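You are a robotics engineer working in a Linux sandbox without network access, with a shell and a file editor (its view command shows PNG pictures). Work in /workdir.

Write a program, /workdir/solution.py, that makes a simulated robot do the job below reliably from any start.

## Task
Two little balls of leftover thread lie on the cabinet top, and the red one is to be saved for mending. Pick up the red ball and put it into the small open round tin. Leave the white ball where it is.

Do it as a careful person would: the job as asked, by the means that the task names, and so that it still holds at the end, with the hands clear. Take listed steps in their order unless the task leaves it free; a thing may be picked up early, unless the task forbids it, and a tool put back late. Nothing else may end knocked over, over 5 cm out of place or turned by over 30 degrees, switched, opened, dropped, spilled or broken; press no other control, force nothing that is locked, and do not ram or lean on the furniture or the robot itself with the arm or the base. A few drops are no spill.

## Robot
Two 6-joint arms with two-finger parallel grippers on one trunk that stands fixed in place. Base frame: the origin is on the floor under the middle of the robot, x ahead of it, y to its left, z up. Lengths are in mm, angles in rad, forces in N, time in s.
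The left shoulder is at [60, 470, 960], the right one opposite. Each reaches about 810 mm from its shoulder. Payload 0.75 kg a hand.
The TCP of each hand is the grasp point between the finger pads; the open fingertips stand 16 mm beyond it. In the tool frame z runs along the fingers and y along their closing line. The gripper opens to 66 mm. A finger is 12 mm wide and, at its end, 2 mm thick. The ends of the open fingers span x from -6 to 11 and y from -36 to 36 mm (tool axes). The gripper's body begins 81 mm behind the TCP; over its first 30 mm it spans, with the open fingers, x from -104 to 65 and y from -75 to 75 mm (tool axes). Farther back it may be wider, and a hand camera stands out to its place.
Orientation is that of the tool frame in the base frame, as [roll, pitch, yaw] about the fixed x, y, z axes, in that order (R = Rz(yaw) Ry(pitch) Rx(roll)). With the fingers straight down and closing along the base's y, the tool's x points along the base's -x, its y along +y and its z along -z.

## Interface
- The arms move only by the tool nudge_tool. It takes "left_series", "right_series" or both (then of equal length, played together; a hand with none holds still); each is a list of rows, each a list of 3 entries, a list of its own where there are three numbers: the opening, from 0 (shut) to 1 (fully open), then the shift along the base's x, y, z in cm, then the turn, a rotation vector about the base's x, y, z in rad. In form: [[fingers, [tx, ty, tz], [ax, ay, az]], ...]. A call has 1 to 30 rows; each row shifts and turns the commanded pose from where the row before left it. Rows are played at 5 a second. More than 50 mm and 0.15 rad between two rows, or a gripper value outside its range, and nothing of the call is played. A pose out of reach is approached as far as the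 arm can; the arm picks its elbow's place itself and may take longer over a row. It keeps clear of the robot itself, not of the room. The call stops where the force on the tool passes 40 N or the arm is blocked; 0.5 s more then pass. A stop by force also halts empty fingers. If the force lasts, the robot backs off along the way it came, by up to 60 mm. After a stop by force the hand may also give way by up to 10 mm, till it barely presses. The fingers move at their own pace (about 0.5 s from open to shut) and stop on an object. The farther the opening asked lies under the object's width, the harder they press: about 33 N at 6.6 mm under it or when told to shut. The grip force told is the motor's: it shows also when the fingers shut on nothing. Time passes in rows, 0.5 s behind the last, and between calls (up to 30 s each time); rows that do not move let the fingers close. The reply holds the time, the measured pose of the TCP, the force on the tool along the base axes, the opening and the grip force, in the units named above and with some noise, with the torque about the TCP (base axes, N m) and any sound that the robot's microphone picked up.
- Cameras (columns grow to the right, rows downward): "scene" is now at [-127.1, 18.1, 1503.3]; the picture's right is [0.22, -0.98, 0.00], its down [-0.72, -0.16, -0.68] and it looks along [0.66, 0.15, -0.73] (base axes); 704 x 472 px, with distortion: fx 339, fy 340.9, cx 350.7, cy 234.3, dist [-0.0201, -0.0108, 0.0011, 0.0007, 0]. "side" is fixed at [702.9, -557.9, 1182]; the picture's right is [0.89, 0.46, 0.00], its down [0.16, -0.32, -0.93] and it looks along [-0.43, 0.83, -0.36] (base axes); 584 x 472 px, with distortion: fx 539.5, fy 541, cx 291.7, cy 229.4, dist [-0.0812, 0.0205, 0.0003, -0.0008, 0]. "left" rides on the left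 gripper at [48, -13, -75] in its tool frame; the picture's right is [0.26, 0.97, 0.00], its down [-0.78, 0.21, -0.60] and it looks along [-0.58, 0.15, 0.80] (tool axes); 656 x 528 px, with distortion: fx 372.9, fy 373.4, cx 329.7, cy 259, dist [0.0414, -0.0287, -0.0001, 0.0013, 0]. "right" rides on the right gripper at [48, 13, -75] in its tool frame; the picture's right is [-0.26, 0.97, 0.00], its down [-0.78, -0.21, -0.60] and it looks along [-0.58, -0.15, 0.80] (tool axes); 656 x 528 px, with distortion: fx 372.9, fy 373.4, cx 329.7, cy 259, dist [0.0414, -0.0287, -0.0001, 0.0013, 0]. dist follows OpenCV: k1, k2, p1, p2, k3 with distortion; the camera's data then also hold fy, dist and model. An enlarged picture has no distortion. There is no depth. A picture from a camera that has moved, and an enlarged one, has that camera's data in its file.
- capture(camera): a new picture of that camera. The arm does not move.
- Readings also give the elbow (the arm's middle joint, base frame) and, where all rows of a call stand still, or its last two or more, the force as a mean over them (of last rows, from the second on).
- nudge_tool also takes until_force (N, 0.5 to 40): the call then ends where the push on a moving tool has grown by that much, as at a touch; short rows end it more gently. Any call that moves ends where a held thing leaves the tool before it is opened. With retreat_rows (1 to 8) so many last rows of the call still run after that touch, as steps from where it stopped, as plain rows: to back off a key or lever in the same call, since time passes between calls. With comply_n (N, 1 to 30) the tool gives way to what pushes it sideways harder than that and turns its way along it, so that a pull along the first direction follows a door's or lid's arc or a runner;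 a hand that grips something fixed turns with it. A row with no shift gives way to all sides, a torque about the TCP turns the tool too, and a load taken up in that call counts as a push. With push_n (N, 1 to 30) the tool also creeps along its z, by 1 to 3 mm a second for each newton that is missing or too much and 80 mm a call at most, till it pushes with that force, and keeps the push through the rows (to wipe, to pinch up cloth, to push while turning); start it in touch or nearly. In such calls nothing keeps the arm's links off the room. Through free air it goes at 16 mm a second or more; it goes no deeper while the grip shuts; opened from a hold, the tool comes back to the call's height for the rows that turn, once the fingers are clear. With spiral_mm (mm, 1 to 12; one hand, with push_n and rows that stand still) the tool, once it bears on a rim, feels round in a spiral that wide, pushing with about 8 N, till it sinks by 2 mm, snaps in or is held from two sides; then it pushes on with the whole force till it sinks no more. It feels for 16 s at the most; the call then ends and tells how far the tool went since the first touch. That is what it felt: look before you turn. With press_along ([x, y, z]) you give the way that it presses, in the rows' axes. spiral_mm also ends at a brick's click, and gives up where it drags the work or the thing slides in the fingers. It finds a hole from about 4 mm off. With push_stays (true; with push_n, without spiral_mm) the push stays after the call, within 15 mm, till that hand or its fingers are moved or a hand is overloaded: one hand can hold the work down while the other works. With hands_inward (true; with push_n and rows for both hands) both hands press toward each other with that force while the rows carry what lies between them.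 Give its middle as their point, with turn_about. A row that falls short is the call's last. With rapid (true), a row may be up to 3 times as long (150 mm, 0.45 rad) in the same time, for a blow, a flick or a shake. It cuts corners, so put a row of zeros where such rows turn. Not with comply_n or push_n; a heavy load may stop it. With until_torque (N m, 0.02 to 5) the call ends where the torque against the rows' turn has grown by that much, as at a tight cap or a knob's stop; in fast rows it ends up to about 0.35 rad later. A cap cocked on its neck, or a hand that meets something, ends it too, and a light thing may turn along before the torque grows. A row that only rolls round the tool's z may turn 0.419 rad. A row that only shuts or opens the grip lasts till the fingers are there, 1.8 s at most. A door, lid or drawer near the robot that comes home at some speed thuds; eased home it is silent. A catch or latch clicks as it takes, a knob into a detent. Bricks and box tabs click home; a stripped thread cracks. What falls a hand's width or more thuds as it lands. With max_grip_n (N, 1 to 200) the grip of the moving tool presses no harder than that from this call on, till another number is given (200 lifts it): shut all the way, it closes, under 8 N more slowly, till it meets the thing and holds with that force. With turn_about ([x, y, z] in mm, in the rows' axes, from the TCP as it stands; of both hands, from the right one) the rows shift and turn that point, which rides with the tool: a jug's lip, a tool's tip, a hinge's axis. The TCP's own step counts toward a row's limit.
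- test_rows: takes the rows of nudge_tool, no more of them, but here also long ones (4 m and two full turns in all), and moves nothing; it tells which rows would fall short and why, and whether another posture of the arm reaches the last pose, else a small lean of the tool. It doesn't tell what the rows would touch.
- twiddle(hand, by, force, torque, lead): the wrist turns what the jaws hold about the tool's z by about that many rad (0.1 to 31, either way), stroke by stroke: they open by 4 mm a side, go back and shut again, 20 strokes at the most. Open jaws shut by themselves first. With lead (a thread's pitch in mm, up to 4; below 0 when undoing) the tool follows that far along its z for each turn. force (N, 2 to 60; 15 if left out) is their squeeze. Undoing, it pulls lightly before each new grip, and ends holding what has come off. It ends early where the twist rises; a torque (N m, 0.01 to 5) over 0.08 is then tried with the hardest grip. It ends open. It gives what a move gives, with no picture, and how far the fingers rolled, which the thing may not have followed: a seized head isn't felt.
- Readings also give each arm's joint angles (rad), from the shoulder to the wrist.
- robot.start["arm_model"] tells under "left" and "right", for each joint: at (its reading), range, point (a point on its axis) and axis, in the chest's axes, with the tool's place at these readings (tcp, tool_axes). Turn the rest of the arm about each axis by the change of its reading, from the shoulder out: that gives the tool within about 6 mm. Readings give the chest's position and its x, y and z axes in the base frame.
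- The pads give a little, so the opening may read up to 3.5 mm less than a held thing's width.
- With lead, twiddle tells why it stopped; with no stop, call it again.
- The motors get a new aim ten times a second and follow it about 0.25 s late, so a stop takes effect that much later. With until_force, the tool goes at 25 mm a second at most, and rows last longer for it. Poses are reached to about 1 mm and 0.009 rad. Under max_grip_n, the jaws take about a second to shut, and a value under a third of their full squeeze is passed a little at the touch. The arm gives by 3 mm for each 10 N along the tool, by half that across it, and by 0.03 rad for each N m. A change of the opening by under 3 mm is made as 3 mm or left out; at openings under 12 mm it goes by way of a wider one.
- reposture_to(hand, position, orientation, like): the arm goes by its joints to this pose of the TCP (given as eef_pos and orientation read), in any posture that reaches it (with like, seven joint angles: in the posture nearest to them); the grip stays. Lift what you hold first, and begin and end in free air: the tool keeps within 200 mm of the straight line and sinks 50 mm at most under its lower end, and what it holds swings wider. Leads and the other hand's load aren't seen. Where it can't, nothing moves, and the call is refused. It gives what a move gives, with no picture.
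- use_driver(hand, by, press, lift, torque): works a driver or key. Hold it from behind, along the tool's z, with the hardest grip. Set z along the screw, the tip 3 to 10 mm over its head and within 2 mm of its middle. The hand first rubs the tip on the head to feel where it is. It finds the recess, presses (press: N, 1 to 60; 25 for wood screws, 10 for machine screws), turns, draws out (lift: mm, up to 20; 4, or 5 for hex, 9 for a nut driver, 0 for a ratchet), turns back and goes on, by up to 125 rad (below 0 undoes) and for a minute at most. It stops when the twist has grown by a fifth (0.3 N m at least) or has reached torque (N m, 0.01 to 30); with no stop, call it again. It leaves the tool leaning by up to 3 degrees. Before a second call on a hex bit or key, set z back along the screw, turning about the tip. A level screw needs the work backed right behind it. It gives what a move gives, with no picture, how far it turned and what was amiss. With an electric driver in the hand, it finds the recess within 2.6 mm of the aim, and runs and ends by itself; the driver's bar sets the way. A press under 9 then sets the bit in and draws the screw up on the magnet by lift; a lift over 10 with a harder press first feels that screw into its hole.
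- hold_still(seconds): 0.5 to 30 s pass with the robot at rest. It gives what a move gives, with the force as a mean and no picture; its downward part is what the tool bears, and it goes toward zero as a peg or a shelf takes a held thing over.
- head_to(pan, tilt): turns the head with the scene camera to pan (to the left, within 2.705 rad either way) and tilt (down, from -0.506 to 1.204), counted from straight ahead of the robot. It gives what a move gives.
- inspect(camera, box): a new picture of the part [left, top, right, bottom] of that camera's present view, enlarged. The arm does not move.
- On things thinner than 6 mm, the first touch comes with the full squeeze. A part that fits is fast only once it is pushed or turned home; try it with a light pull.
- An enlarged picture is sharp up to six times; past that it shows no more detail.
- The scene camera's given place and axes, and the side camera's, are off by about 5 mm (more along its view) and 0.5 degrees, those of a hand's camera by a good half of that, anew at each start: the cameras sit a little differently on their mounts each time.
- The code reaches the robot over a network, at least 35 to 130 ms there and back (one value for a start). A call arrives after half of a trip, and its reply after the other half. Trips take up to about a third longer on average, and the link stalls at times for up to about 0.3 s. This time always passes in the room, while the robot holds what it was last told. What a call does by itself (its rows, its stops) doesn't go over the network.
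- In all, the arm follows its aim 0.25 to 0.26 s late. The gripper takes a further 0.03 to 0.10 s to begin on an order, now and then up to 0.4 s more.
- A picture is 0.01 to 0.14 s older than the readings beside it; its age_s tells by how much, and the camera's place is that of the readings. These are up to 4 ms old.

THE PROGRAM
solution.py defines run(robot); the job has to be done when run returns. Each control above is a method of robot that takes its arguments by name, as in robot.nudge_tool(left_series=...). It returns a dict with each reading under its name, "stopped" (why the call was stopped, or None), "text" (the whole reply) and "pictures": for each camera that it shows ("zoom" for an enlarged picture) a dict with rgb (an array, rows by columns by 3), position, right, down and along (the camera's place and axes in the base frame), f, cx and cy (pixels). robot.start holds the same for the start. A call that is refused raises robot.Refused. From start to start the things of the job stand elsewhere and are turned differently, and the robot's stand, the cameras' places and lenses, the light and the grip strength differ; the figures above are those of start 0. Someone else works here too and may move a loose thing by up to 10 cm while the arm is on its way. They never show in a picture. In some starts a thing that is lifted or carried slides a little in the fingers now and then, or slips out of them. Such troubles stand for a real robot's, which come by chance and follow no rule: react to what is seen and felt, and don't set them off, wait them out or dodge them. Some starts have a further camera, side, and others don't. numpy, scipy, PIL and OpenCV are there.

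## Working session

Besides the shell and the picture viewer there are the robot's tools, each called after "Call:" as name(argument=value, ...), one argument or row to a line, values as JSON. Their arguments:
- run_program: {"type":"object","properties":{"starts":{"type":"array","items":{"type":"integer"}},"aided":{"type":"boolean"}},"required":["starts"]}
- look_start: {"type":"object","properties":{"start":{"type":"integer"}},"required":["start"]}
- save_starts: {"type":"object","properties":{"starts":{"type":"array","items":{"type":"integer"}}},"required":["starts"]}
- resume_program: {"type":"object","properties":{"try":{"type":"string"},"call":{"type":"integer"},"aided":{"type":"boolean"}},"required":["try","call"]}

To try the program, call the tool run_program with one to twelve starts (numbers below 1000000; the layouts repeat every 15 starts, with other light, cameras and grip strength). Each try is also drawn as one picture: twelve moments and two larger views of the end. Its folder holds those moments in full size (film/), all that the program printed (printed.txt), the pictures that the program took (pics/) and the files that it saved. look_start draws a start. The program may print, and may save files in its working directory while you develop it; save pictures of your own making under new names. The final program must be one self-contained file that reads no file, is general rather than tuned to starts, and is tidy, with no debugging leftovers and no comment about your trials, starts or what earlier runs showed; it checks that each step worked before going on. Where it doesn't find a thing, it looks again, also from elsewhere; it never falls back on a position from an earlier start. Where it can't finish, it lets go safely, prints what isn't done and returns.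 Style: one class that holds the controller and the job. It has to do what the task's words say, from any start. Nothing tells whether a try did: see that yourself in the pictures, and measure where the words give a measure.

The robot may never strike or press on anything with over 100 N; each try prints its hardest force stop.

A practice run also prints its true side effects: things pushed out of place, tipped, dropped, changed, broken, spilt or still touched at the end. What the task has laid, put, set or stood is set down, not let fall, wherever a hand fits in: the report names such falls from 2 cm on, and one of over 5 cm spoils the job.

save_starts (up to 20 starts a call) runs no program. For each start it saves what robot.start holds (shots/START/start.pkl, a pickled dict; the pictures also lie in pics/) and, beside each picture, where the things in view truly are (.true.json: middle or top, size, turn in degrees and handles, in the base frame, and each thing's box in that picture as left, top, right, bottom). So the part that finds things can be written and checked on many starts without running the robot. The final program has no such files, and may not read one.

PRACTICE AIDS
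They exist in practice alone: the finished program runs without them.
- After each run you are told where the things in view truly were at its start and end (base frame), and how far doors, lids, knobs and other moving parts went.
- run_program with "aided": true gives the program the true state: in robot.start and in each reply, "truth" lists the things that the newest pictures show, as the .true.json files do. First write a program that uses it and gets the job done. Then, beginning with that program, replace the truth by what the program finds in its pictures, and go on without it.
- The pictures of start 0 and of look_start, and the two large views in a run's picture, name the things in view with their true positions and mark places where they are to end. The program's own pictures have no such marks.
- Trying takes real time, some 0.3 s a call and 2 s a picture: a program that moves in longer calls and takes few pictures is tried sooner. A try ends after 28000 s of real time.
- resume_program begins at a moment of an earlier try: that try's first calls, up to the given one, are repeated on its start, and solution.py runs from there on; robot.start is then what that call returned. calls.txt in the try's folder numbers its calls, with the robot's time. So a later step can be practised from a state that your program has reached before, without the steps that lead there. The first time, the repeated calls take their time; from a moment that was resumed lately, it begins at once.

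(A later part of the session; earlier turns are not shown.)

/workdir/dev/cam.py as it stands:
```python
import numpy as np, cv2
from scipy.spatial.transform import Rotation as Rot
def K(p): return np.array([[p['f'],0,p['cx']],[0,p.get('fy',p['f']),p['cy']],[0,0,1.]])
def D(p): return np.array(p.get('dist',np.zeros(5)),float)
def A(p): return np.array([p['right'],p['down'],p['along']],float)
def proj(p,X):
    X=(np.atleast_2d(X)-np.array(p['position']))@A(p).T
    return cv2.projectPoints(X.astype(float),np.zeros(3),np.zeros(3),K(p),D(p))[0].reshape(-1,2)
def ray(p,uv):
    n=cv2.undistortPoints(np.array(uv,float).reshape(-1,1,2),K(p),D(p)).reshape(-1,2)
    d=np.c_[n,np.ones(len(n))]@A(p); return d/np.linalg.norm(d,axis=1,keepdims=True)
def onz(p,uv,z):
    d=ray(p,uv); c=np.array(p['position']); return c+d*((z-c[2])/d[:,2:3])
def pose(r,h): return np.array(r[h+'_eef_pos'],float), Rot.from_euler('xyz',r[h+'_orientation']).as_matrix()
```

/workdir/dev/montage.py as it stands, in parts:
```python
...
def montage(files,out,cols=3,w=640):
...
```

View /workdir/dev/m1.png

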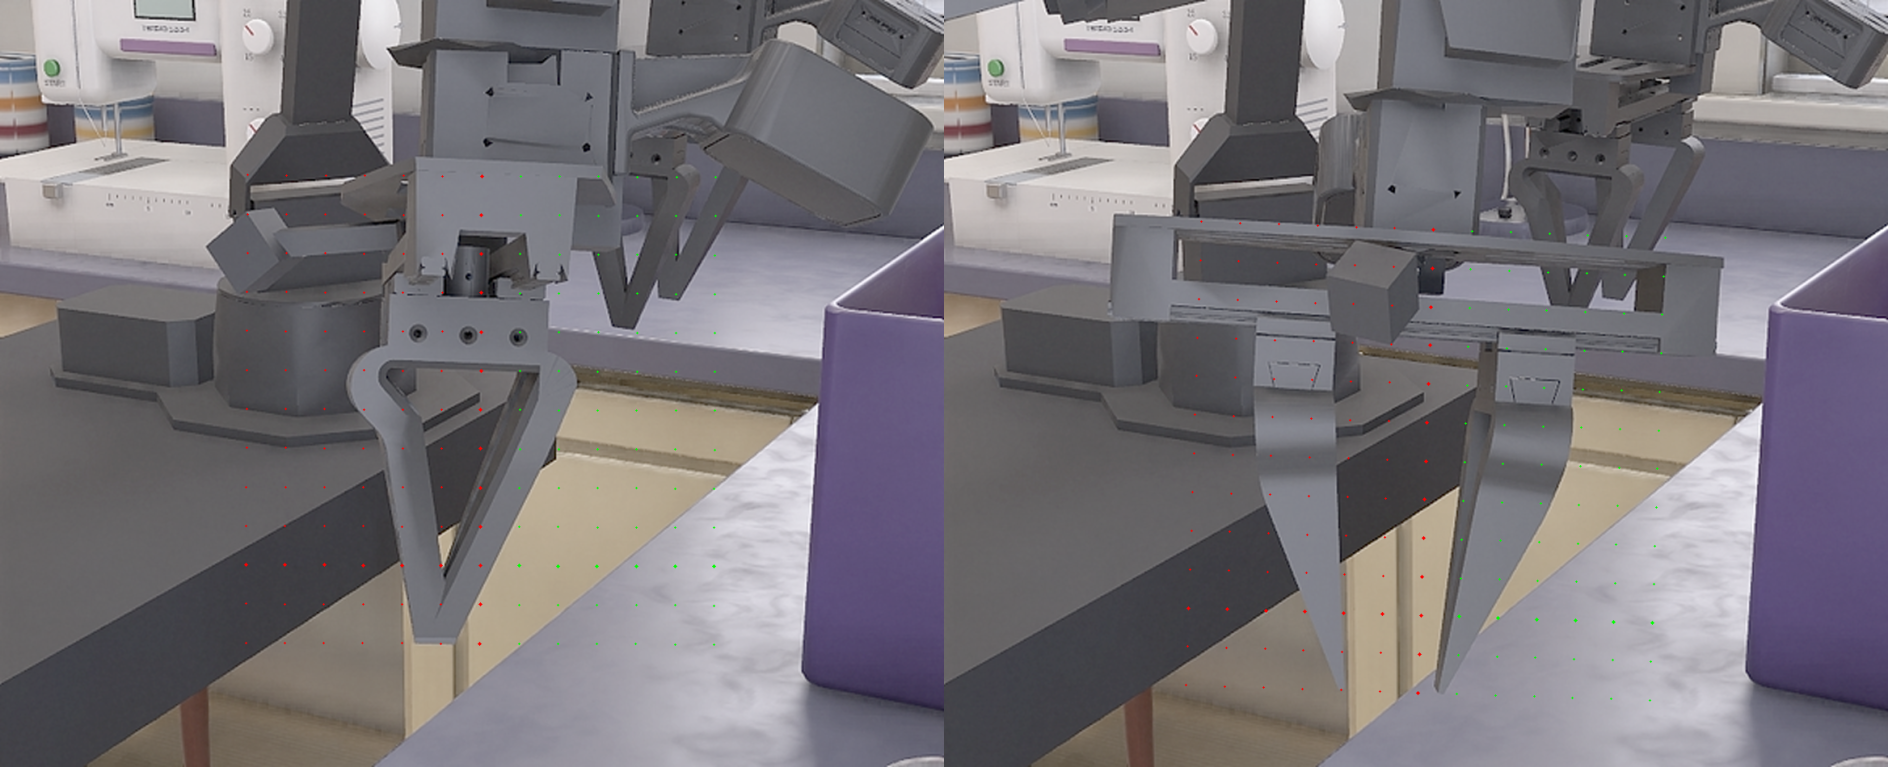

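View /workdir/dev/m2.png

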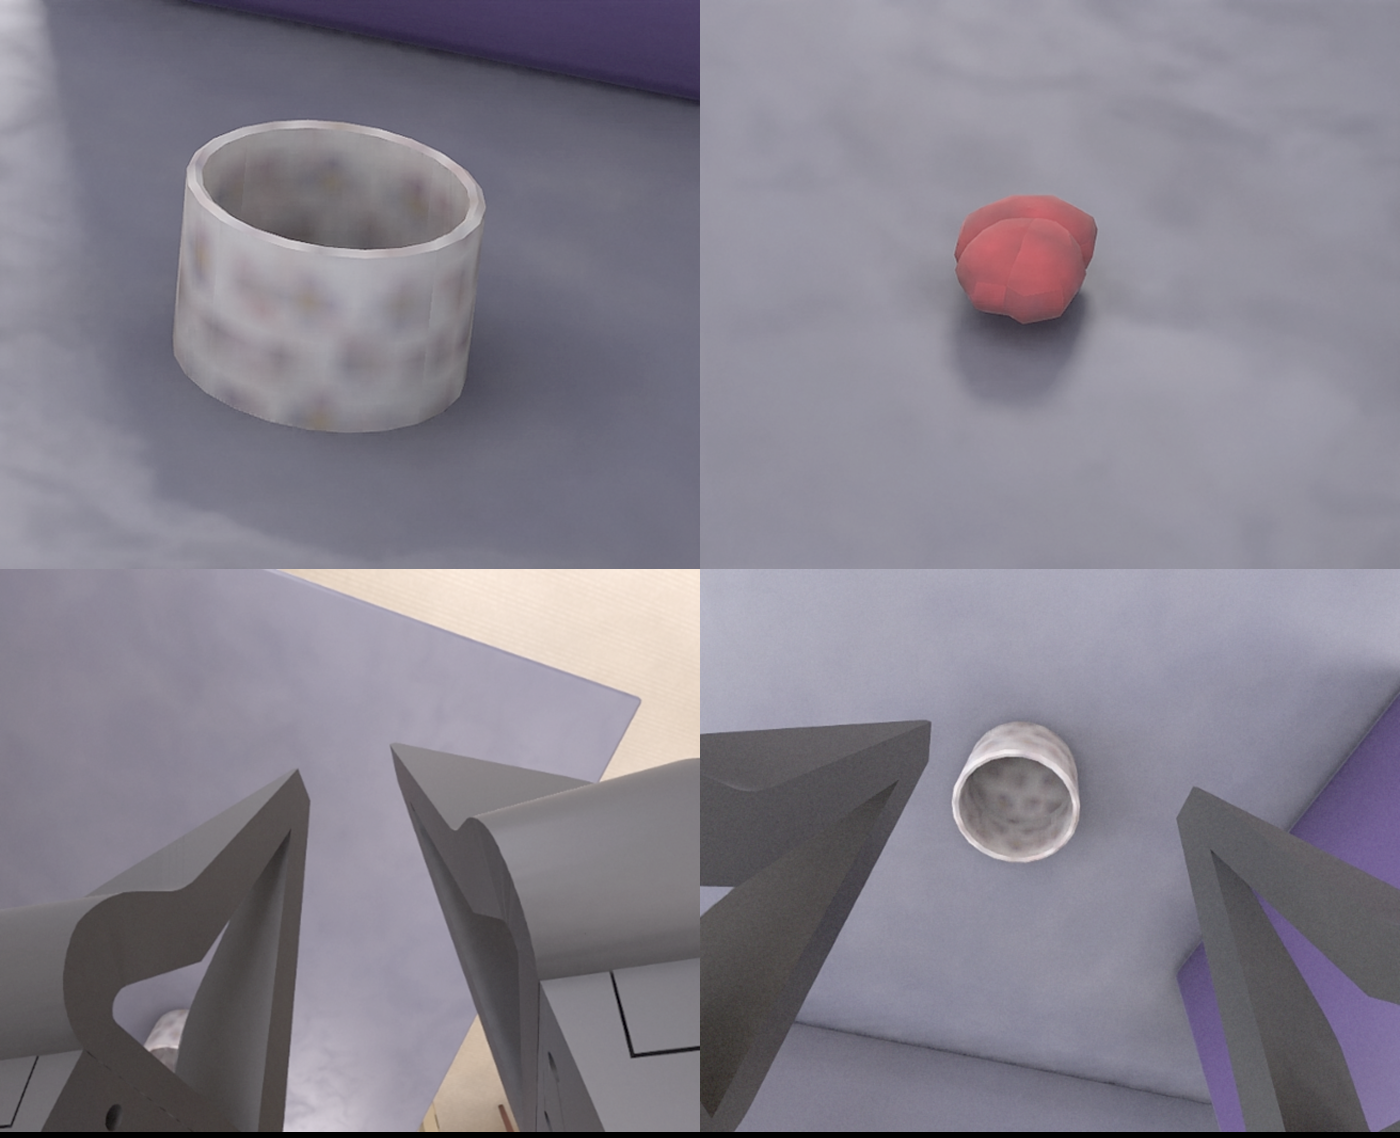

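```bash
cd /workdir; cat > solution.py <<'E'
import numpy as np, cv2, pickle
from scipy.spatial.transform import Rotation as Rot
np.set_printoptions(precision=1,suppress=True)
def pose(r,h):
    return np.array(r[h+'_eef_pos'],float), Rot.from_euler('xyz',r[h+'_orientation'])
DOWN=Rot.from_euler('xyz',[np.pi,0,np.pi])
def run(robot):
    st={'r':robot.start}
    cmd={h:pose(robot.start,h) for h in('left','right')}
    log=[]
    def rep(tag,h):
        r=st['r']; p,R=pose(r,h)
        print(f"{tag:10s} t={r['time']} cmd",cmd[h][0],'err',p-cmd[h][0],'mrad',(R*cmd[h][1].inv()).as_rotvec()*1000,'F',r[h+'_wrist_force'],'gap',r[h+'_finger_gap'],r[h+'_gripper_force'],r['stopped'])
    def go(h,p,R,g=1.0,step=40,tail=0,tag='go',**kw):
        p0,R0=cmd[h]
        d=np.array(p)-p0; w=(R*R0.inv()).as_rotvec()
        n=int(max(1,np.ceil(np.linalg.norm(d)/step),np.ceil(np.linalg.norm(w)/0.13)))
        rows=[[g,list(d/n/10),list(w/n)]]*n+[[g,[0,0,0],[0,0,0]]]*tail
        r=robot.nudge_tool(**{h+'_series':rows},**kw); st['r']=r
        cmd[h]=(np.array(p,float),R); rep(tag,h)
        if r['stopped']: print(r['text'][:300])
    def hold(h,s=1):
        st['r']=robot.hold_still(seconds=s); rep('hold',h)
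    def shot(name,c):
        r=robot.capture(camera=c)
        log.append((name,c,r['pictures'][c],{k:v for k,v in st['r'].items() if k!='pictures'}))
    def ori(yaw,lean,spin=0): return Rot.from_euler('z',yaw)*Rot.from_euler('y',-lean)*DOWN*Rot.from_euler('z',spin)
    h='left'
    R=ori(-0.7,0.2)
    P=np.array([500,80,880.])
    go(h,P,R); hold(h); hold(h,2)
    for d in [(2,0,0),(2,0,0),(-2,0,0),(-2,0,0),(-2,0,0),(-5,0,0),(0,0,-3),(0,0,-3),(0,0,3),(0,3,0),(0,-3,0),(0,0,-30),(0,0,-30)]:
        P=P+d; go(h,P,R,step=10,tag=str(d))
    hold(h)
    go(h,P+(0,0,-45),R,step=1.6,until_force=4,tag='touch')
    hold(h)
    cmd[h]=pose(st['r'],h); P=cmd[h][0]
    go(h,P+(0,0,20),R,step=10,tag='up'); hold(h)
    R=ori(-0.807,0.75)
    go(h,(520,-10,870),R); hold(h); shot('lean','left')
    go(h,(562,-55,830),R,step=10); hold(h); shot('lean2','left')
    go(h,(562,-55,800),R,step=10); hold(h); shot('lean3','left')
    go(h,(562,-55,788),R,step=3); hold(h); shot('lean4','left')
    go(h,(562,-55,788),R,g=0,max_grip_n=5,tag='grip');hold(h); shot('grip','left')
    go(h,(562,-55,850),R,g=0,step=10);hold(h); shot('lift','left')
    go(h,(562,-55,850),R,g=0,max_grip_n=12,tag='grip12');hold(h)
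    go(h,(562,-55,850),R,g=0,max_grip_n=25,tag='grip25');hold(h); shot('hard','left')
    pickle.dump(log,open('log.pkl','wb'))
E
```

```text
(no output)
```

Call:
run_program(
  starts=[0],
  aided=true,
)

```text
start 0: the program ran to its end; ended at 52 s after 44 calls; force stops 0; side effects: island scrap is still touched; picture: runs/003_start0/film.png
truly, at the start (base frame, mm): thread tangle middle [562.0, -55.0, 779.0], turned 164.0 degrees; snap tin top [565.0, 150.0, 776.0], turned 10.0 degrees; snap tin middle [565.0, 150.0, 792.0], turned 10.0 degrees; pattern binder middle [550.0, 460.0, 903.0], turned -90.0 degrees; pattern binder middle [600.0, 460.0, 913.0], turned -90.0 degrees; file box middle [570.0, 460.0, 872.0], turned -90.0 degrees; pattern binder middle [650.0, 460.0, 948.0], turned -90.0 degrees
truly, at the end (base frame, mm): thread tangle middle [566.0, -45.0, 814.0], turned 162.0 degrees; snap tin top [565.0, 150.0, 776.0], turned 10.0 degrees; snap tin middle [565.0, 150.0, 792.0], turned 10.0 degrees; thread tangle middle [765.0, -110.0, 779.0], turned -90.0 degrees
truly, parts that move: right credenza door turns from 0 (shut) to 105 (open) degrees: 0 at the start, 0 to 0 on the way, 0 at the end
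, 0.2]
left_torque: [-0.01, -0.06, -0.03]
left_finger_gap: 66.0
left_gripper_force: 0.1
left_joint angles: [0.731, 0.85, 0.0, 1.121, 0.003, 0.967, 0.033]
left_elbow: [257.2, 292.9, 1113
hold       t=23.2 cmd [493.  80. 772.] err [-1.   1.1 28.5] mrad [-10.5   3.6   3.3] F [3.2, -2.4, -0.4] gap 66.0 0.1 None
up         t=24.1 cmd [492.   81.1 820.5] err [ -4.3   5.1 -17.6] mrad [17.9 26.8  2.7] F [-1.8, 2.2, -7.7] gap 66.0 0.0 None
hold       t=25.7 cmd [492.   81.1 820.5] err [ -4.4   5.7 -16.7] mrad [22.7 27.9  2.3] F [-2.2, 2.2, -7.0] gap 66.0 0.1 None
go         t=27.3 cmd [520. -10. 870.] err [ -0.4   3.3 -15.6] mrad [28.2 25.5  3.5] F [6.4, -7.4, -2.9] gap 66.0 0.0 None
hold       t=28.8 cmd [520. -10. 870.] err [  0.5   1.5 -13.9] mrad [19.  17.8  0.7] F [12.0, -12.6, -2.0] gap 66.0 0.0 None
go         t=31.1 cmd [562. -55. 830.] err [2.2 0.2 2.2] mrad [-3.3  0.5  2. ] F [-22.2, 23.6, 2.9] gap 66.0 0.0 None
hold       t=32.6 cmd [562. -55. 830.] err [ 2.7 -0.3  2.3] mrad [-3.3  0.5  2. ] F [-23.8, 25.7, 3.8] gap 66.0 0.0 None
go         t=33.8 cmd [562. -55. 800.] err [ 2.7 -0.8 10.1] mrad [-8.3 -4.4  1.9] F [5.5, -5.5, 4.9] gap 66.0 0.1 None
hold       t=35.4 cmd [562. -55. 800.] err [ 2.2 -0.5  8.5] mrad [-7.6 -3.7  1.9] F [6.3, -5.8, 4.2] gap 66.0 0.0 None
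go         t=36.8 cmd [562. -55. 788.] err [1.3 0.7 7.1] mrad [-3.7 -1.9  1.3] F [-13.4, 13.5, 7.2] gap 66.0 0.0 None
hold       t=38.4 cmd [562. -55. 788.] err [1.3 0.7 7.1] mrad [-3.7 -1.9  1.3] F [-21.0, 21.6, 7.9] gap 66.0 0.2 None
grip       t=41.8 cmd [562. -55. 788.] err [2.7 1.1 5.5] mrad [-4.7 -0.9  3. ] F [0.7, -0.8, 5.0] gap 23.8 6.2 None
hold       t=43.4 cmd [562. -55. 788.] err [2.2 0.5 5.5] mrad [-7.2 -1.2 -3.4] F [0.1, -2.0, 3.1] gap 22.4 2.8 None
go         t=45.4 cmd [562. -55. 850.] err [ -1.8   4.2 -30.3] mrad [31.7 32.  -1.7] F [-1.5, 2.4, -7.8] gap 22.1 3.1 None
hold       t=47.0 cmd [562. -55. 850.] err [ -1.8   4.2 -30.1] mrad [31.7 32.  -1.7] F [-1.8, 3.0, -8.0] gap 22.1 2.6 None
grip12     t=47.8 cmd [562. -55. 850.] err [ -1.3   3.7 -24.8] mrad [28.7 27.9  0.1] F [-1.2, 2.0, -6.6] gap 18.7 10.2 None
hold       t=49.3 cmd [562. -55. 850.] err [ -0.8   3.  -23.4] mrad [27.9 22.9  0.8] F [-5.7, 7.9, -6.0] gap 17.3 10.8 None
grip25     t=50.6 cmd [562. -55. 850.] err [ -0.5   2.8 -22.6] mrad [29.4 21.3  3.8] F [19.7, -20.8, -4.6] gap 15.3 21.1 None
hold       t=52.2 cmd [562. -55. 850.] err [ -0.5   2.8 -22.6] mrad [29.4 21.3  3.8] F [21.0, -20.7, -5.3] gap 15.3 21.2 None
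```

```bash
cd /workdir; cat $(ls -d runs/* | tail -1)/printed.txt
```

```text
go         t=1.8 cmd [500.  80. 880.] err [-6.2  6.2 -0.8] mrad [ 1.9 15.4  6.8] F [-16.2, 14.8, 0.6] gap 66.0 0.0 None
hold       t=3.3 cmd [500.  80. 880.] err [-5.4  5.1 -1.1] mrad [ 0.6 13.8  6.7] F [-17.0, 15.7, 0.1] gap 66.0 0.0 None
hold       t=5.9 cmd [500.  80. 880.] err [-5.4  5.1 -1.1] mrad [ 0.6 13.8  6.7] F [-16.9, 15.8, -1.2] gap 66.0 0.0 None
(2, 0, 0)  t=6.7 cmd [502.  80. 880.] err [-5.2  3.1 -1. ] mrad [-3.9  8.5  3.7] F [-18.0, 16.5, -1.8] gap 66.0 0.1 None
(2, 0, 0)  t=7.4 cmd [504.  80. 880.] err [-5.6  1.5 -0.9] mrad [-4.6  9.1  1.5] F [-19.1, 16.7, -1.2] gap 66.0 0.0 None
(-2, 0, 0) t=8.2 cmd [502.  80. 880.] err [-3.2  1.5 -1.2] mrad [-4.6  9.1  1.5] F [-12.2, 10.7, -0.7] gap 66.0 0.1 None
(-2, 0, 0) t=9.0 cmd [500.  80. 880.] err [-1.8  2.2 -2.2] mrad [-1.3 11.5  1.7] F [8.6, -7.2, 4.1] gap 66.0 0.0 None
(-2, 0, 0) t=9.7 cmd [498.  80. 880.] err [-1.3  3.4 -6.1] mrad [ 1.9 15.4  2.8] F [11.1, -9.2, 3.5] gap 66.0 0.0 None
(-5, 0, 0) t=10.5 cmd [493.  80. 880.] err [ -0.1   2.3 -10.5] mrad [ 5.5 22.8  1.4] F [13.9, -11.9, 1.6] gap 66.0 0.1 None
(0, 0, -3) t=11.3 cmd [493.  80. 877.] err [-0.2  2.1 -8.9] mrad [ 4.2 21.2  1.4] F [12.2, -10.3, 1.9] gap 66.0 0.2 None
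(0, 0, -3) t=12.0 cmd [493.  80. 874.] err [-0.7  2.2 -8.4] mrad [ 4.2 21.2  1.4] F [12.9, -11.2, 2.9] gap 66.0 0.1 None
(0, 0, 3)  t=12.8 cmd [493.  80. 877.] err [ -0.6   2.1 -11.4] mrad [ 3.  19.7  1.4] F [11.2, -9.8, -1.1] gap 66.0 0.0 None
(0, 3, 0)  t=13.5 cmd [493.  83. 877.] err [ -2.7   1.2 -15. ] mrad [10.7 28.9  1.5] F [16.2, -15.9, -1.6] gap 66.0 0.0 None
(0, -3, 0) t=14.3 cmd [493.  80. 877.] err [ -2.9   4.5 -15.3] mrad [12.  30.4  1.5] F [-7.9, 8.1, -4.5] gap 66.0 0.1 None
(0, 0, -30) t=15.5 cmd [493.  80. 847.] err [0.2 0.5 2.9] mrad [-9.9  4.4  1.3] F [4.4, -3.9, 6.7] gap 66.0 0.1 None
(0, 0, -30) t=16.7 cmd [493.  80. 817.] err [-0.8  0.9  3.4] mrad [-10.5   3.6   1.3] F [3.7, -2.5, 4.8] gap 66.0 0.1 None
hold       t=18.2 cmd [493.  80. 817.] err [-0.8  0.9  3.2] mrad [-10.5   3.6   1.3] F [2.6, -2.9, 5.6] gap 66.0 0.0 None
touch      t=21.6 cmd [493.  80. 772.] err [-1.   1.1 28.5] mrad [-10.5   3.6   3.3] F [2.4, -2.5, 0.2] gap 66.0 0.1 stopped in row 14 (left hand): the force on the tool changed by as much as was asked; the commanded pose now lies on the row's line, as far along as the tool got
time: 21.6
left_eef_pos: [492.0, 81.1, 800.5]
left_orientation: [-3.131, 0.204, 2.447]
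left_wrist_force: [2.4, -2.5, 0.2]
left_torque: [-0.01, -0.06, -0.03]
left_finger_gap: 66.0
left_gripper_force: 0.1
left_joint angles: [0.731, 0.85, 0.0, 1.121, 0.003, 0.967, 0.033]
left_elbow: [257.2, 292.9, 1113
hold       t=23.2 cmd [493.  80. 772.] err [-1.   1.1 28.5] mrad [-10.5   3.6   3.3] F [3.2, -2.4, -0.4] gap 66.0 0.1 None
up         t=24.1 cmd [492.   81.1 820.5] err [ -4.3   5.1 -17.6] mrad [17.9 26.8  2.7] F [-1.8, 2.2, -7.7] gap 66.0 0.0 None
hold       t=25.7 cmd [492.   81.1 820.5] err [ -4.4   5.7 -16.7] mrad [22.7 27.9  2.3] F [-2.2, 2.2, -7.0] gap 66.0 0.1 None
go         t=27.3 cmd [520. -10. 870.] err [ -0.4   3.3 -15.6] mrad [28.2 25.5  3.5] F [6.4, -7.4, -2.9] gap 66.0 0.0 None
hold       t=28.8 cmd [520. -10. 870.] err [  0.5   1.5 -13.9] mrad [19.  17.8  0.7] F [12.0, -12.6, -2.0] gap 66.0 0.0 None
go         t=31.1 cmd [562. -55. 830.] err [2.2 0.2 2.2] mrad [-3.3  0.5  2. ] F [-22.2, 23.6, 2.9] gap 66.0 0.0 None
hold       t=32.6 cmd [562. -55. 830.] err [ 2.7 -0.3  2.3] mrad [-3.3  0.5  2. ] F [-23.8, 25.7, 3.8] gap 66.0 0.0 None
go         t=33.8 cmd [562. -55. 800.] err [ 2.7 -0.8 10.1] mrad [-8.3 -4.4  1.9] F [5.5, -5.5, 4.9] gap 66.0 0.1 None
hold       t=35.4 cmd [562. -55. 800.] err [ 2.2 -0.5  8.5] mrad [-7.6 -3.7  1.9] F [6.3, -5.8, 4.2] gap 66.0 0.0 None
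go         t=36.8 cmd [562. -55. 788.] err [1.3 0.7 7.1] mrad [-3.7 -1.9  1.3] F [-13.4, 13.5, 7.2] gap 66.0 0.0 None
hold       t=38.4 cmd [562. -55. 788.] err [1.3 0.7 7.1] mrad [-3.7 -1.9  1.3] F [-21.0, 21.6, 7.9] gap 66.0 0.2 None
grip       t=41.8 cmd [562. -55. 788.] err [2.7 1.1 5.5] mrad [-4.7 -0.9  3. ] F [0.7, -0.8, 5.0] gap 23.8 6.2 None
hold       t=43.4 cmd [562. -55. 788.] err [2.2 0.5 5.5] mrad [-7.2 -1.2 -3.4] F [0.1, -2.0, 3.1] gap 22.4 2.8 None
go         t=45.4 cmd [562. -55. 850.] err [ -1.8   4.2 -30.3] mrad [31.7 32.  -1.7] F [-1.5, 2.4, -7.8] gap 22.1 3.1 None
hold       t=47.0 cmd [562. -55. 850.] err [ -1.8   4.2 -30.1] mrad [31.7 32.  -1.7] F [-1.8, 3.0, -8.0] gap 22.1 2.6 None
grip12     t=47.8 cmd [562. -55. 850.] err [ -1.3   3.7 -24.8] mrad [28.7 27.9  0.1] F [-1.2, 2.0, -6.6] gap 18.7 10.2 None
hold       t=49.3 cmd [562. -55. 850.] err [ -0.8   3.  -23.4] mrad [27.9 22.9  0.8] F [-5.7, 7.9, -6.0] gap 17.3 10.8 None
grip25     t=50.6 cmd [562. -55. 850.] err [ -0.5   2.8 -22.6] mrad [29.4 21.3  3.8] F [19.7, -20.8, -4.6] gap 15.3 21.1 None
hold       t=52.2 cmd [562. -55. 850.] err [ -0.5   2.8 -22.6] mrad [29.4 21.3  3.8] F [21.0, -20.7, -5.3] gap 15.3 21.2 None
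```

```bash
cd /workdir; cat > dev/a2.py <<'E'
import pickle,sys; sys.path.insert(0,'dev')
from cam import *; from montage import montage
np.set_printoptions(precision=1,suppress=True)
L=pickle.load(open('runs/003_start0/log.pkl','rb'))
ims=[]
for name,c,p,r in L:
    im=p['rgb'][...,::-1].copy()
    P,R=pose(r,'left')
    tr=[t for t in r['truth'] if 'thread' in t['name']] if isinstance(r.get('truth'),list) else r.get('truth')
    print(name,P,'cam in tool',R.T@(p['position']-P), [ (t['centre'],t.get('box')) for t in tr])
    a=p['rgb'].astype(int); m=(a[...,0]>1.6*a[...,1])&(a[...,0]>50)
    ys,xs=np.nonzero(m); 
    if len(xs): print('   seen',xs.mean(),ys.mean(),onz(p,[xs.mean(),ys.mean()],779))
    u=proj(p,np.array([562,-55,779.]))[0]; cv2.drawMarker(im,(int(u[0]),int(u[1])),(0,255,0),0,12,1)
    g=r['left_finger_gap']/2
    for x in(-6,0,6,11):
        for y in(-g,g):
            u=proj(p,P+R@np.array([x,y,16.]))[0]; cv2.circle(im,(int(u[0]),int(u[1])),2,(0,255,255),-1)
    cv2.putText(im,name,(5,20),0,.7,(0,255,255),2)
    ims.append(im)
montage(ims[:6],'dev/m1.png',3,656)
E
python3 dev/a2.py
```

```text
lean [520.5  -8.5 856.1] cam in tool [ 48.3 -12.7 -73.5] [([562.0, -55.0, 779.0], None), ([765.0, -110.0, 779.0], None)]
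   seen 311.43664047151276 103.4336935166994 [[557.3 -60.4 779. ]]
lean2 [564.7 -55.3 832.3] cam in tool [ 48.2 -12.6 -73.4] [([562.0, -55.0, 779.0], None), ([765.0, -110.0, 779.0], None)]
   seen 349.757850335885 35.94860178097172 [[559.7 -57.2 779. ]]
lean3 [564.2 -55.5 808.5] cam in tool [ 48.3 -12.6 -73.5] [([562.0, -55.0, 779.0], None), ([765.0, -110.0, 779.0], None)]
   seen 325.4315079756619 116.25637230718633 [[557.1 -58.2 779. ]]
lean4 [563.3 -54.3 795.1] cam in tool [ 48.2 -12.6 -73.3] [([562.0, -55.0, 779.0], None), ([765.0, -110.0, 779.0], None)]
   seen 308.1847041847042 171.15873015873015 [[556.9 -59.8 779. ]]
grip [564.2 -54.5 793.5] cam in tool [ 48.2 -12.7 -73.6] [([570.0, -47.0, 780.0], None), ([765.0, -110.0, 779.0], None)]
   seen 347.28428487345496 197.8263684520306 [[571.4 -57.1 779. ]]
lift [560.2 -50.8 819.9] cam in tool [ 48.5 -12.5 -73.4] [([565.0, -43.0, 806.0], None), ([765.0, -110.0, 779.0], None)]
   seen 351.3182432432432 187.54932432432432 [[606.7 -80.9 779. ]]
hard [561.5 -52.2 827.4] cam in tool [ 48.6 -12.4 -73.3] [([566.0, -45.0, 814.0], None), ([765.0, -110.0, 779.0], None)]
   seen 353.578278451762 183.58232235701905 [[620.  -89.3 779. ]]
```

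View /workdir/dev/m1.png

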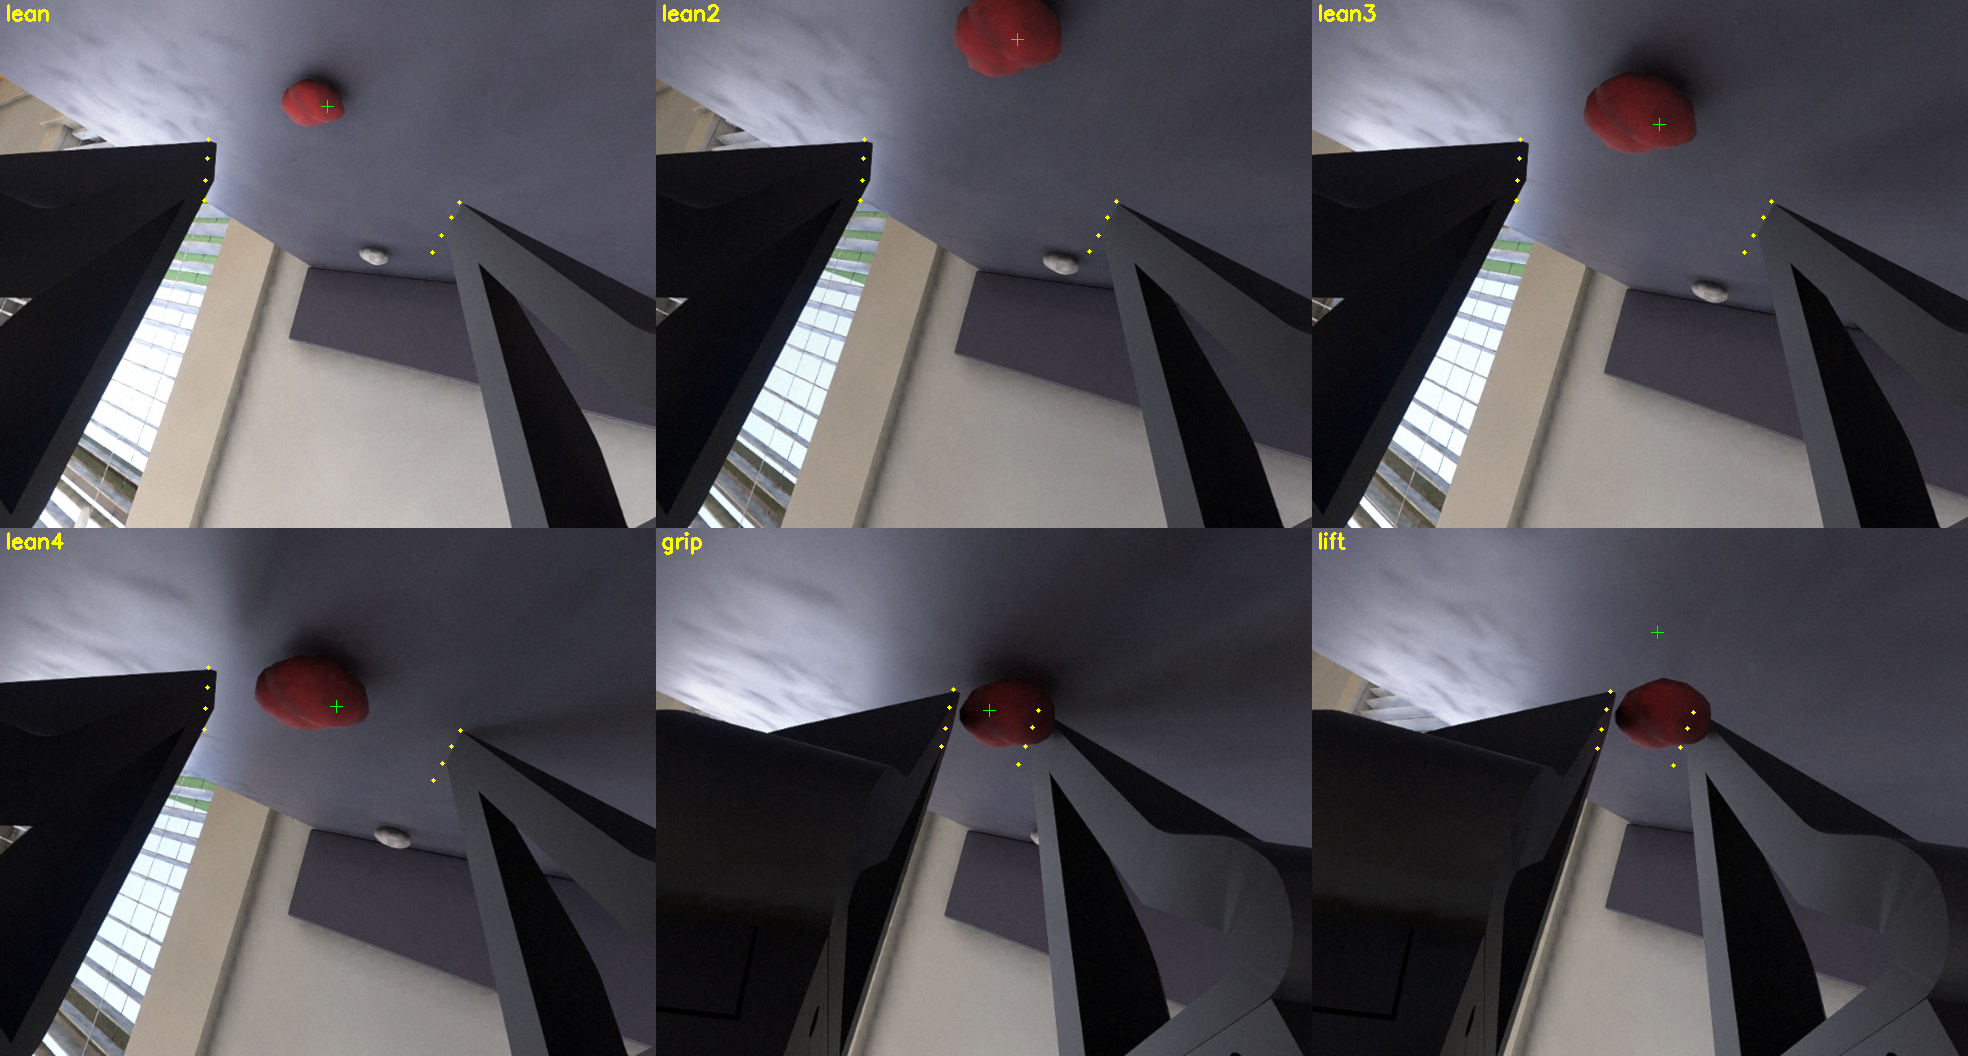

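```bash
cd /workdir; cat > solution.py <<'E'
import numpy as np, cv2, pickle
from scipy.spatial.transform import Rotation as Rot
np.set_printoptions(precision=1,suppress=True)
def pose(r,h):
    return np.array(r[h+'_eef_pos'],float), Rot.from_euler('xyz',r[h+'_orientation'])
DOWN=Rot.from_euler('xyz',[np.pi,0,np.pi])
def run(robot):
    st={'r':robot.start}
    cmd={h:pose(robot.start,h) for h in('left','right')}
    log=[];moves=[]
    def rep(tag,h):
        r=st['r']; moves.append((tag,h,cmd[h][0],cmd[h][1].as_matrix(),{k:v for k,v in r.items() if k!='pictures'}))
    def go(h,p,R,g=1.0,step=40,tail=0,tag='go',**kw):
        p0,R0=cmd[h]
        d=np.array(p)-p0; w=(R*R0.inv()).as_rotvec()
        n=int(max(1,np.ceil(np.linalg.norm(d)/step),np.ceil(np.linalg.norm(w)/0.13)))
        rows=[[g,list(d/n/10),list(w/n)]]*n+[[g,[0,0,0],[0,0,0]]]*tail
        r=robot.nudge_tool(**{h+'_series':rows},**kw); st['r']=r
        cmd[h]=(np.array(p,float),R); rep(tag,h)
    def shot(name,c):
        r=robot.capture(camera=c)
        log.append((name,c,r['pictures'][c],{k:v for k,v in st['r'].items() if k!='pictures'}))
    def ori(yaw,lean,spin=0): return Rot.from_euler('z',yaw)*Rot.from_euler('y',-lean)*DOWN*Rot.from_euler('z',spin)
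    tr=robot.start['truth']
    tin=np.array([t['top'] for t in tr if 'top' in t][0])
    h='left' if tin[1]>0 else 'right'
    sh=np.array([60,470 if h=='left' else -470])
    v=tin[:2]-sh; yaw=np.arctan2(v[1],v[0]); u=np.r_[v/np.linalg.norm(v),0]; t=np.array([-u[1],u[0],0]); z=np.array([0,0,1.])
    R=ori(yaw,0.2)
    P=tin*[1,1,0]+z*880-u*30
    go(h,P,R)
    for i in range(3): go(h,P,R,tail=9,tag='tail')
    shot('a',h)
    P=P+z*60; go(h,P,R,tag='up60')
    for i in range(3): go(h,P,R,tail=9,tag='tail')
    shot('b',h)
    for i in range(8):
        P=P-z*7.5; go(h,P,R,tag='dn7.5')
    shot('c',h)
    for i in range(8):
        P=P+z*5; go(h,P,R,tag='up5')
    P=P-z*40; go(h,P,R,tag='dn40')
    for name,d in(('t',t),('u',u)):
        P=P+d*20; go(h,P,R,tag=name+'+20'); shot(name+'+',h)
        for i in range(6):
            P=P-d*3; go(h,P,R,tag=name+'-3')
        P=P-d*22; go(h,P,R,tag=name+'-22'); shot(name+'-',h)
        P=P+d*20; go(h,P,R,tag=name+'+20'); shot(name+'0',h)
    for s in(0.6,-0.6,0):
        go(h,P,ori(yaw,0.2,s),tag='spin'); shot('spin',h)
    for s in(0.45,0.0,0.2):
        go(h,P,ori(yaw,s,0),tag='lean'); shot('lean',h)
    pickle.dump((log,moves,robot.start['arm_model']),open('log.pkl','wb'))
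E
cat > dev/kin.py <<'E'
import numpy as np
from scipy.spatial.transform import Rotation as Rot
class Kin:
    def __init__(s,m,chest=(0,0,960),axes=np.eye(3)):
        s.idx=[0,1,3,4,5,6]; A=np.array(axes).T; c=np.array(chest,float)
        s.at=np.array(m['at'])[s.idx]; s.pt=np.array(m['point'])[s.idx]@A.T+c; ax=np.array(m['axis'])[s.idx]@A.T; s.ax=ax/np.linalg.norm(ax,axis=1,keepdims=True)
        s.tcp=A@np.array(m['tcp'])+c; s.R=Rot.from_matrix(A@np.array(m['tool_axes']).T).as_matrix()
    def fk(s,q):
        R=np.eye(3); t=np.zeros(3); pts=[];axs=[]
        for i in range(6):
            p=R@s.pt[i]+t; a=R@s.ax[i]; pts.append(p); axs.append(a)
            M=Rot.from_rotvec(a*(q[i]-s.at[i])).as_matrix(); R=M@R; t=M@(t-p)+p
        P=R@s.tcp+t
        J=np.array([np.r_[np.cross(a,P-p),a] for p,a in zip(pts,axs)]).T
        return P,R@s.R,J
    def ik(s,P,R,q):
        q=np.array(q,float)
        for _ in range(20):
            p,r,J=s.fk(q); e=np.r_[P-p,Rot.from_matrix(R@r.T).as_rotvec()]
            q+=np.linalg.solve(J,e)
        return q
E
cat > dev/a3.py <<'E'
import pickle,sys; sys.path.insert(0,'dev')
from cam import *; from kin import *
np.set_printoptions(precision=1,suppress=True,linewidth=200)
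log,moves,am=pickle.load(open(sys.argv[1]+'/log.pkl','rb'))
for tag,h,P,R,r in moves:
    k=Kin(am[h]); q=np.array(r[h+'_joint angles'])[k.idx]
    p,Rm=pose(r,h); pf,Rf,J=k.fk(q); qc=k.ik(P,R,q)
    print(f'{tag:6s} err',p-P,'fk-read',pf-p,'q-qc',np.round((q-qc)*1000).astype(int),'F',r[h+'_wrist_force'])
E
```

```text
(no output)
```

Call:
run_program(
  starts=[0,4],
  aided=true,
)

```text
start 0: the program ran to its end; ended at 55 s after 64 calls; force stops 0; side effects: none; picture: runs/004_start0/film.png
truly, at the start (base frame, mm): thread tangle middle [562.0, -55.0, 779.0], turned 164.0 degrees; snap tin top [565.0, 150.0, 776.0], turned 10.0 degrees; snap tin middle [565.0, 150.0, 792.0], turned 10.0 degrees; pattern binder middle [550.0, 460.0, 903.0], turned -90.0 degrees; pattern binder middle [600.0, 460.0, 913.0], turned -90.0 degrees; file box middle [570.0, 460.0, 872.0], turned -90.0 degrees; pattern binder middle [650.0, 460.0, 948.0], turned -90.0 degrees
truly, at the end (base frame, mm): thread tangle middle [562.0, -55.0, 779.0], turned 164.0 degrees; snap tin top [565.0, 150.0, 776.0], turned 10.0 degrees; snap tin middle [565.0, 150.0, 792.0], turned 10.0 degrees; file box middle [570.0, 460.0, 872.0], turned -90.0 degrees; pattern binder middle [550.0, 460.0, 903.0], turned -90.0 degrees; pattern binder middle [600.0, 460.0, 913.0], turned -90.0 degrees; pattern binder middle [650.0, 460.0, 948.0], turned -90.0 degrees; thread tangle middle [765.0, -110.0, 779.0], turned -90.0 degrees

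start 4: the program ran to its end; ended at 60 s after 64 calls; force stops 0; side effects: none; picture: runs/004_start4/film.png
truly, at the start (base frame, mm): thread tangle middle [329.0, -99.0, 779.0], turned -116.0 degrees; snap tin top [416.0, -60.0, 776.0], turned -33.0 degrees; snap tin middle [416.0, -60.0, 792.0], turned -33.0 degrees; thread tangle middle [530.0, -222.0, 779.0], turned -90.0 degrees; pattern binder middle [450.0, 410.0, 903.0], turned -90.0 degrees; pattern binder middle [500.0, 410.0, 913.0], turned -90.0 degrees; file box middle [470.0, 410.0, 872.0], turned -90.0 degrees; pattern binder middle [550.0, 410.0, 948.0], turned -90.0 degrees
truly, at the end (base frame, mm): thread tangle middle [329.0, -99.0, 779.0], turned -116.0 degrees; snap tin top [416.0, -60.0, 776.0], turned -33.0 degrees; snap tin middle [416.0, -60.0, 792.0], turned -33.0 degrees; thread tangle middle [530.0, -222.0, 779.0], turned -90.0 degrees; pattern binder middle [450.0, 410.0, 903.0], turned -90.0 degrees; pattern binder middle [500.0, 410.0, 913.0], turned -90.0 degrees; file box middle [470.0, 410.0, 872.0], turned -90.0 degrees; pattern binder middle [550.0, 410.0, 948.0], turned -90.0 degrees
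```

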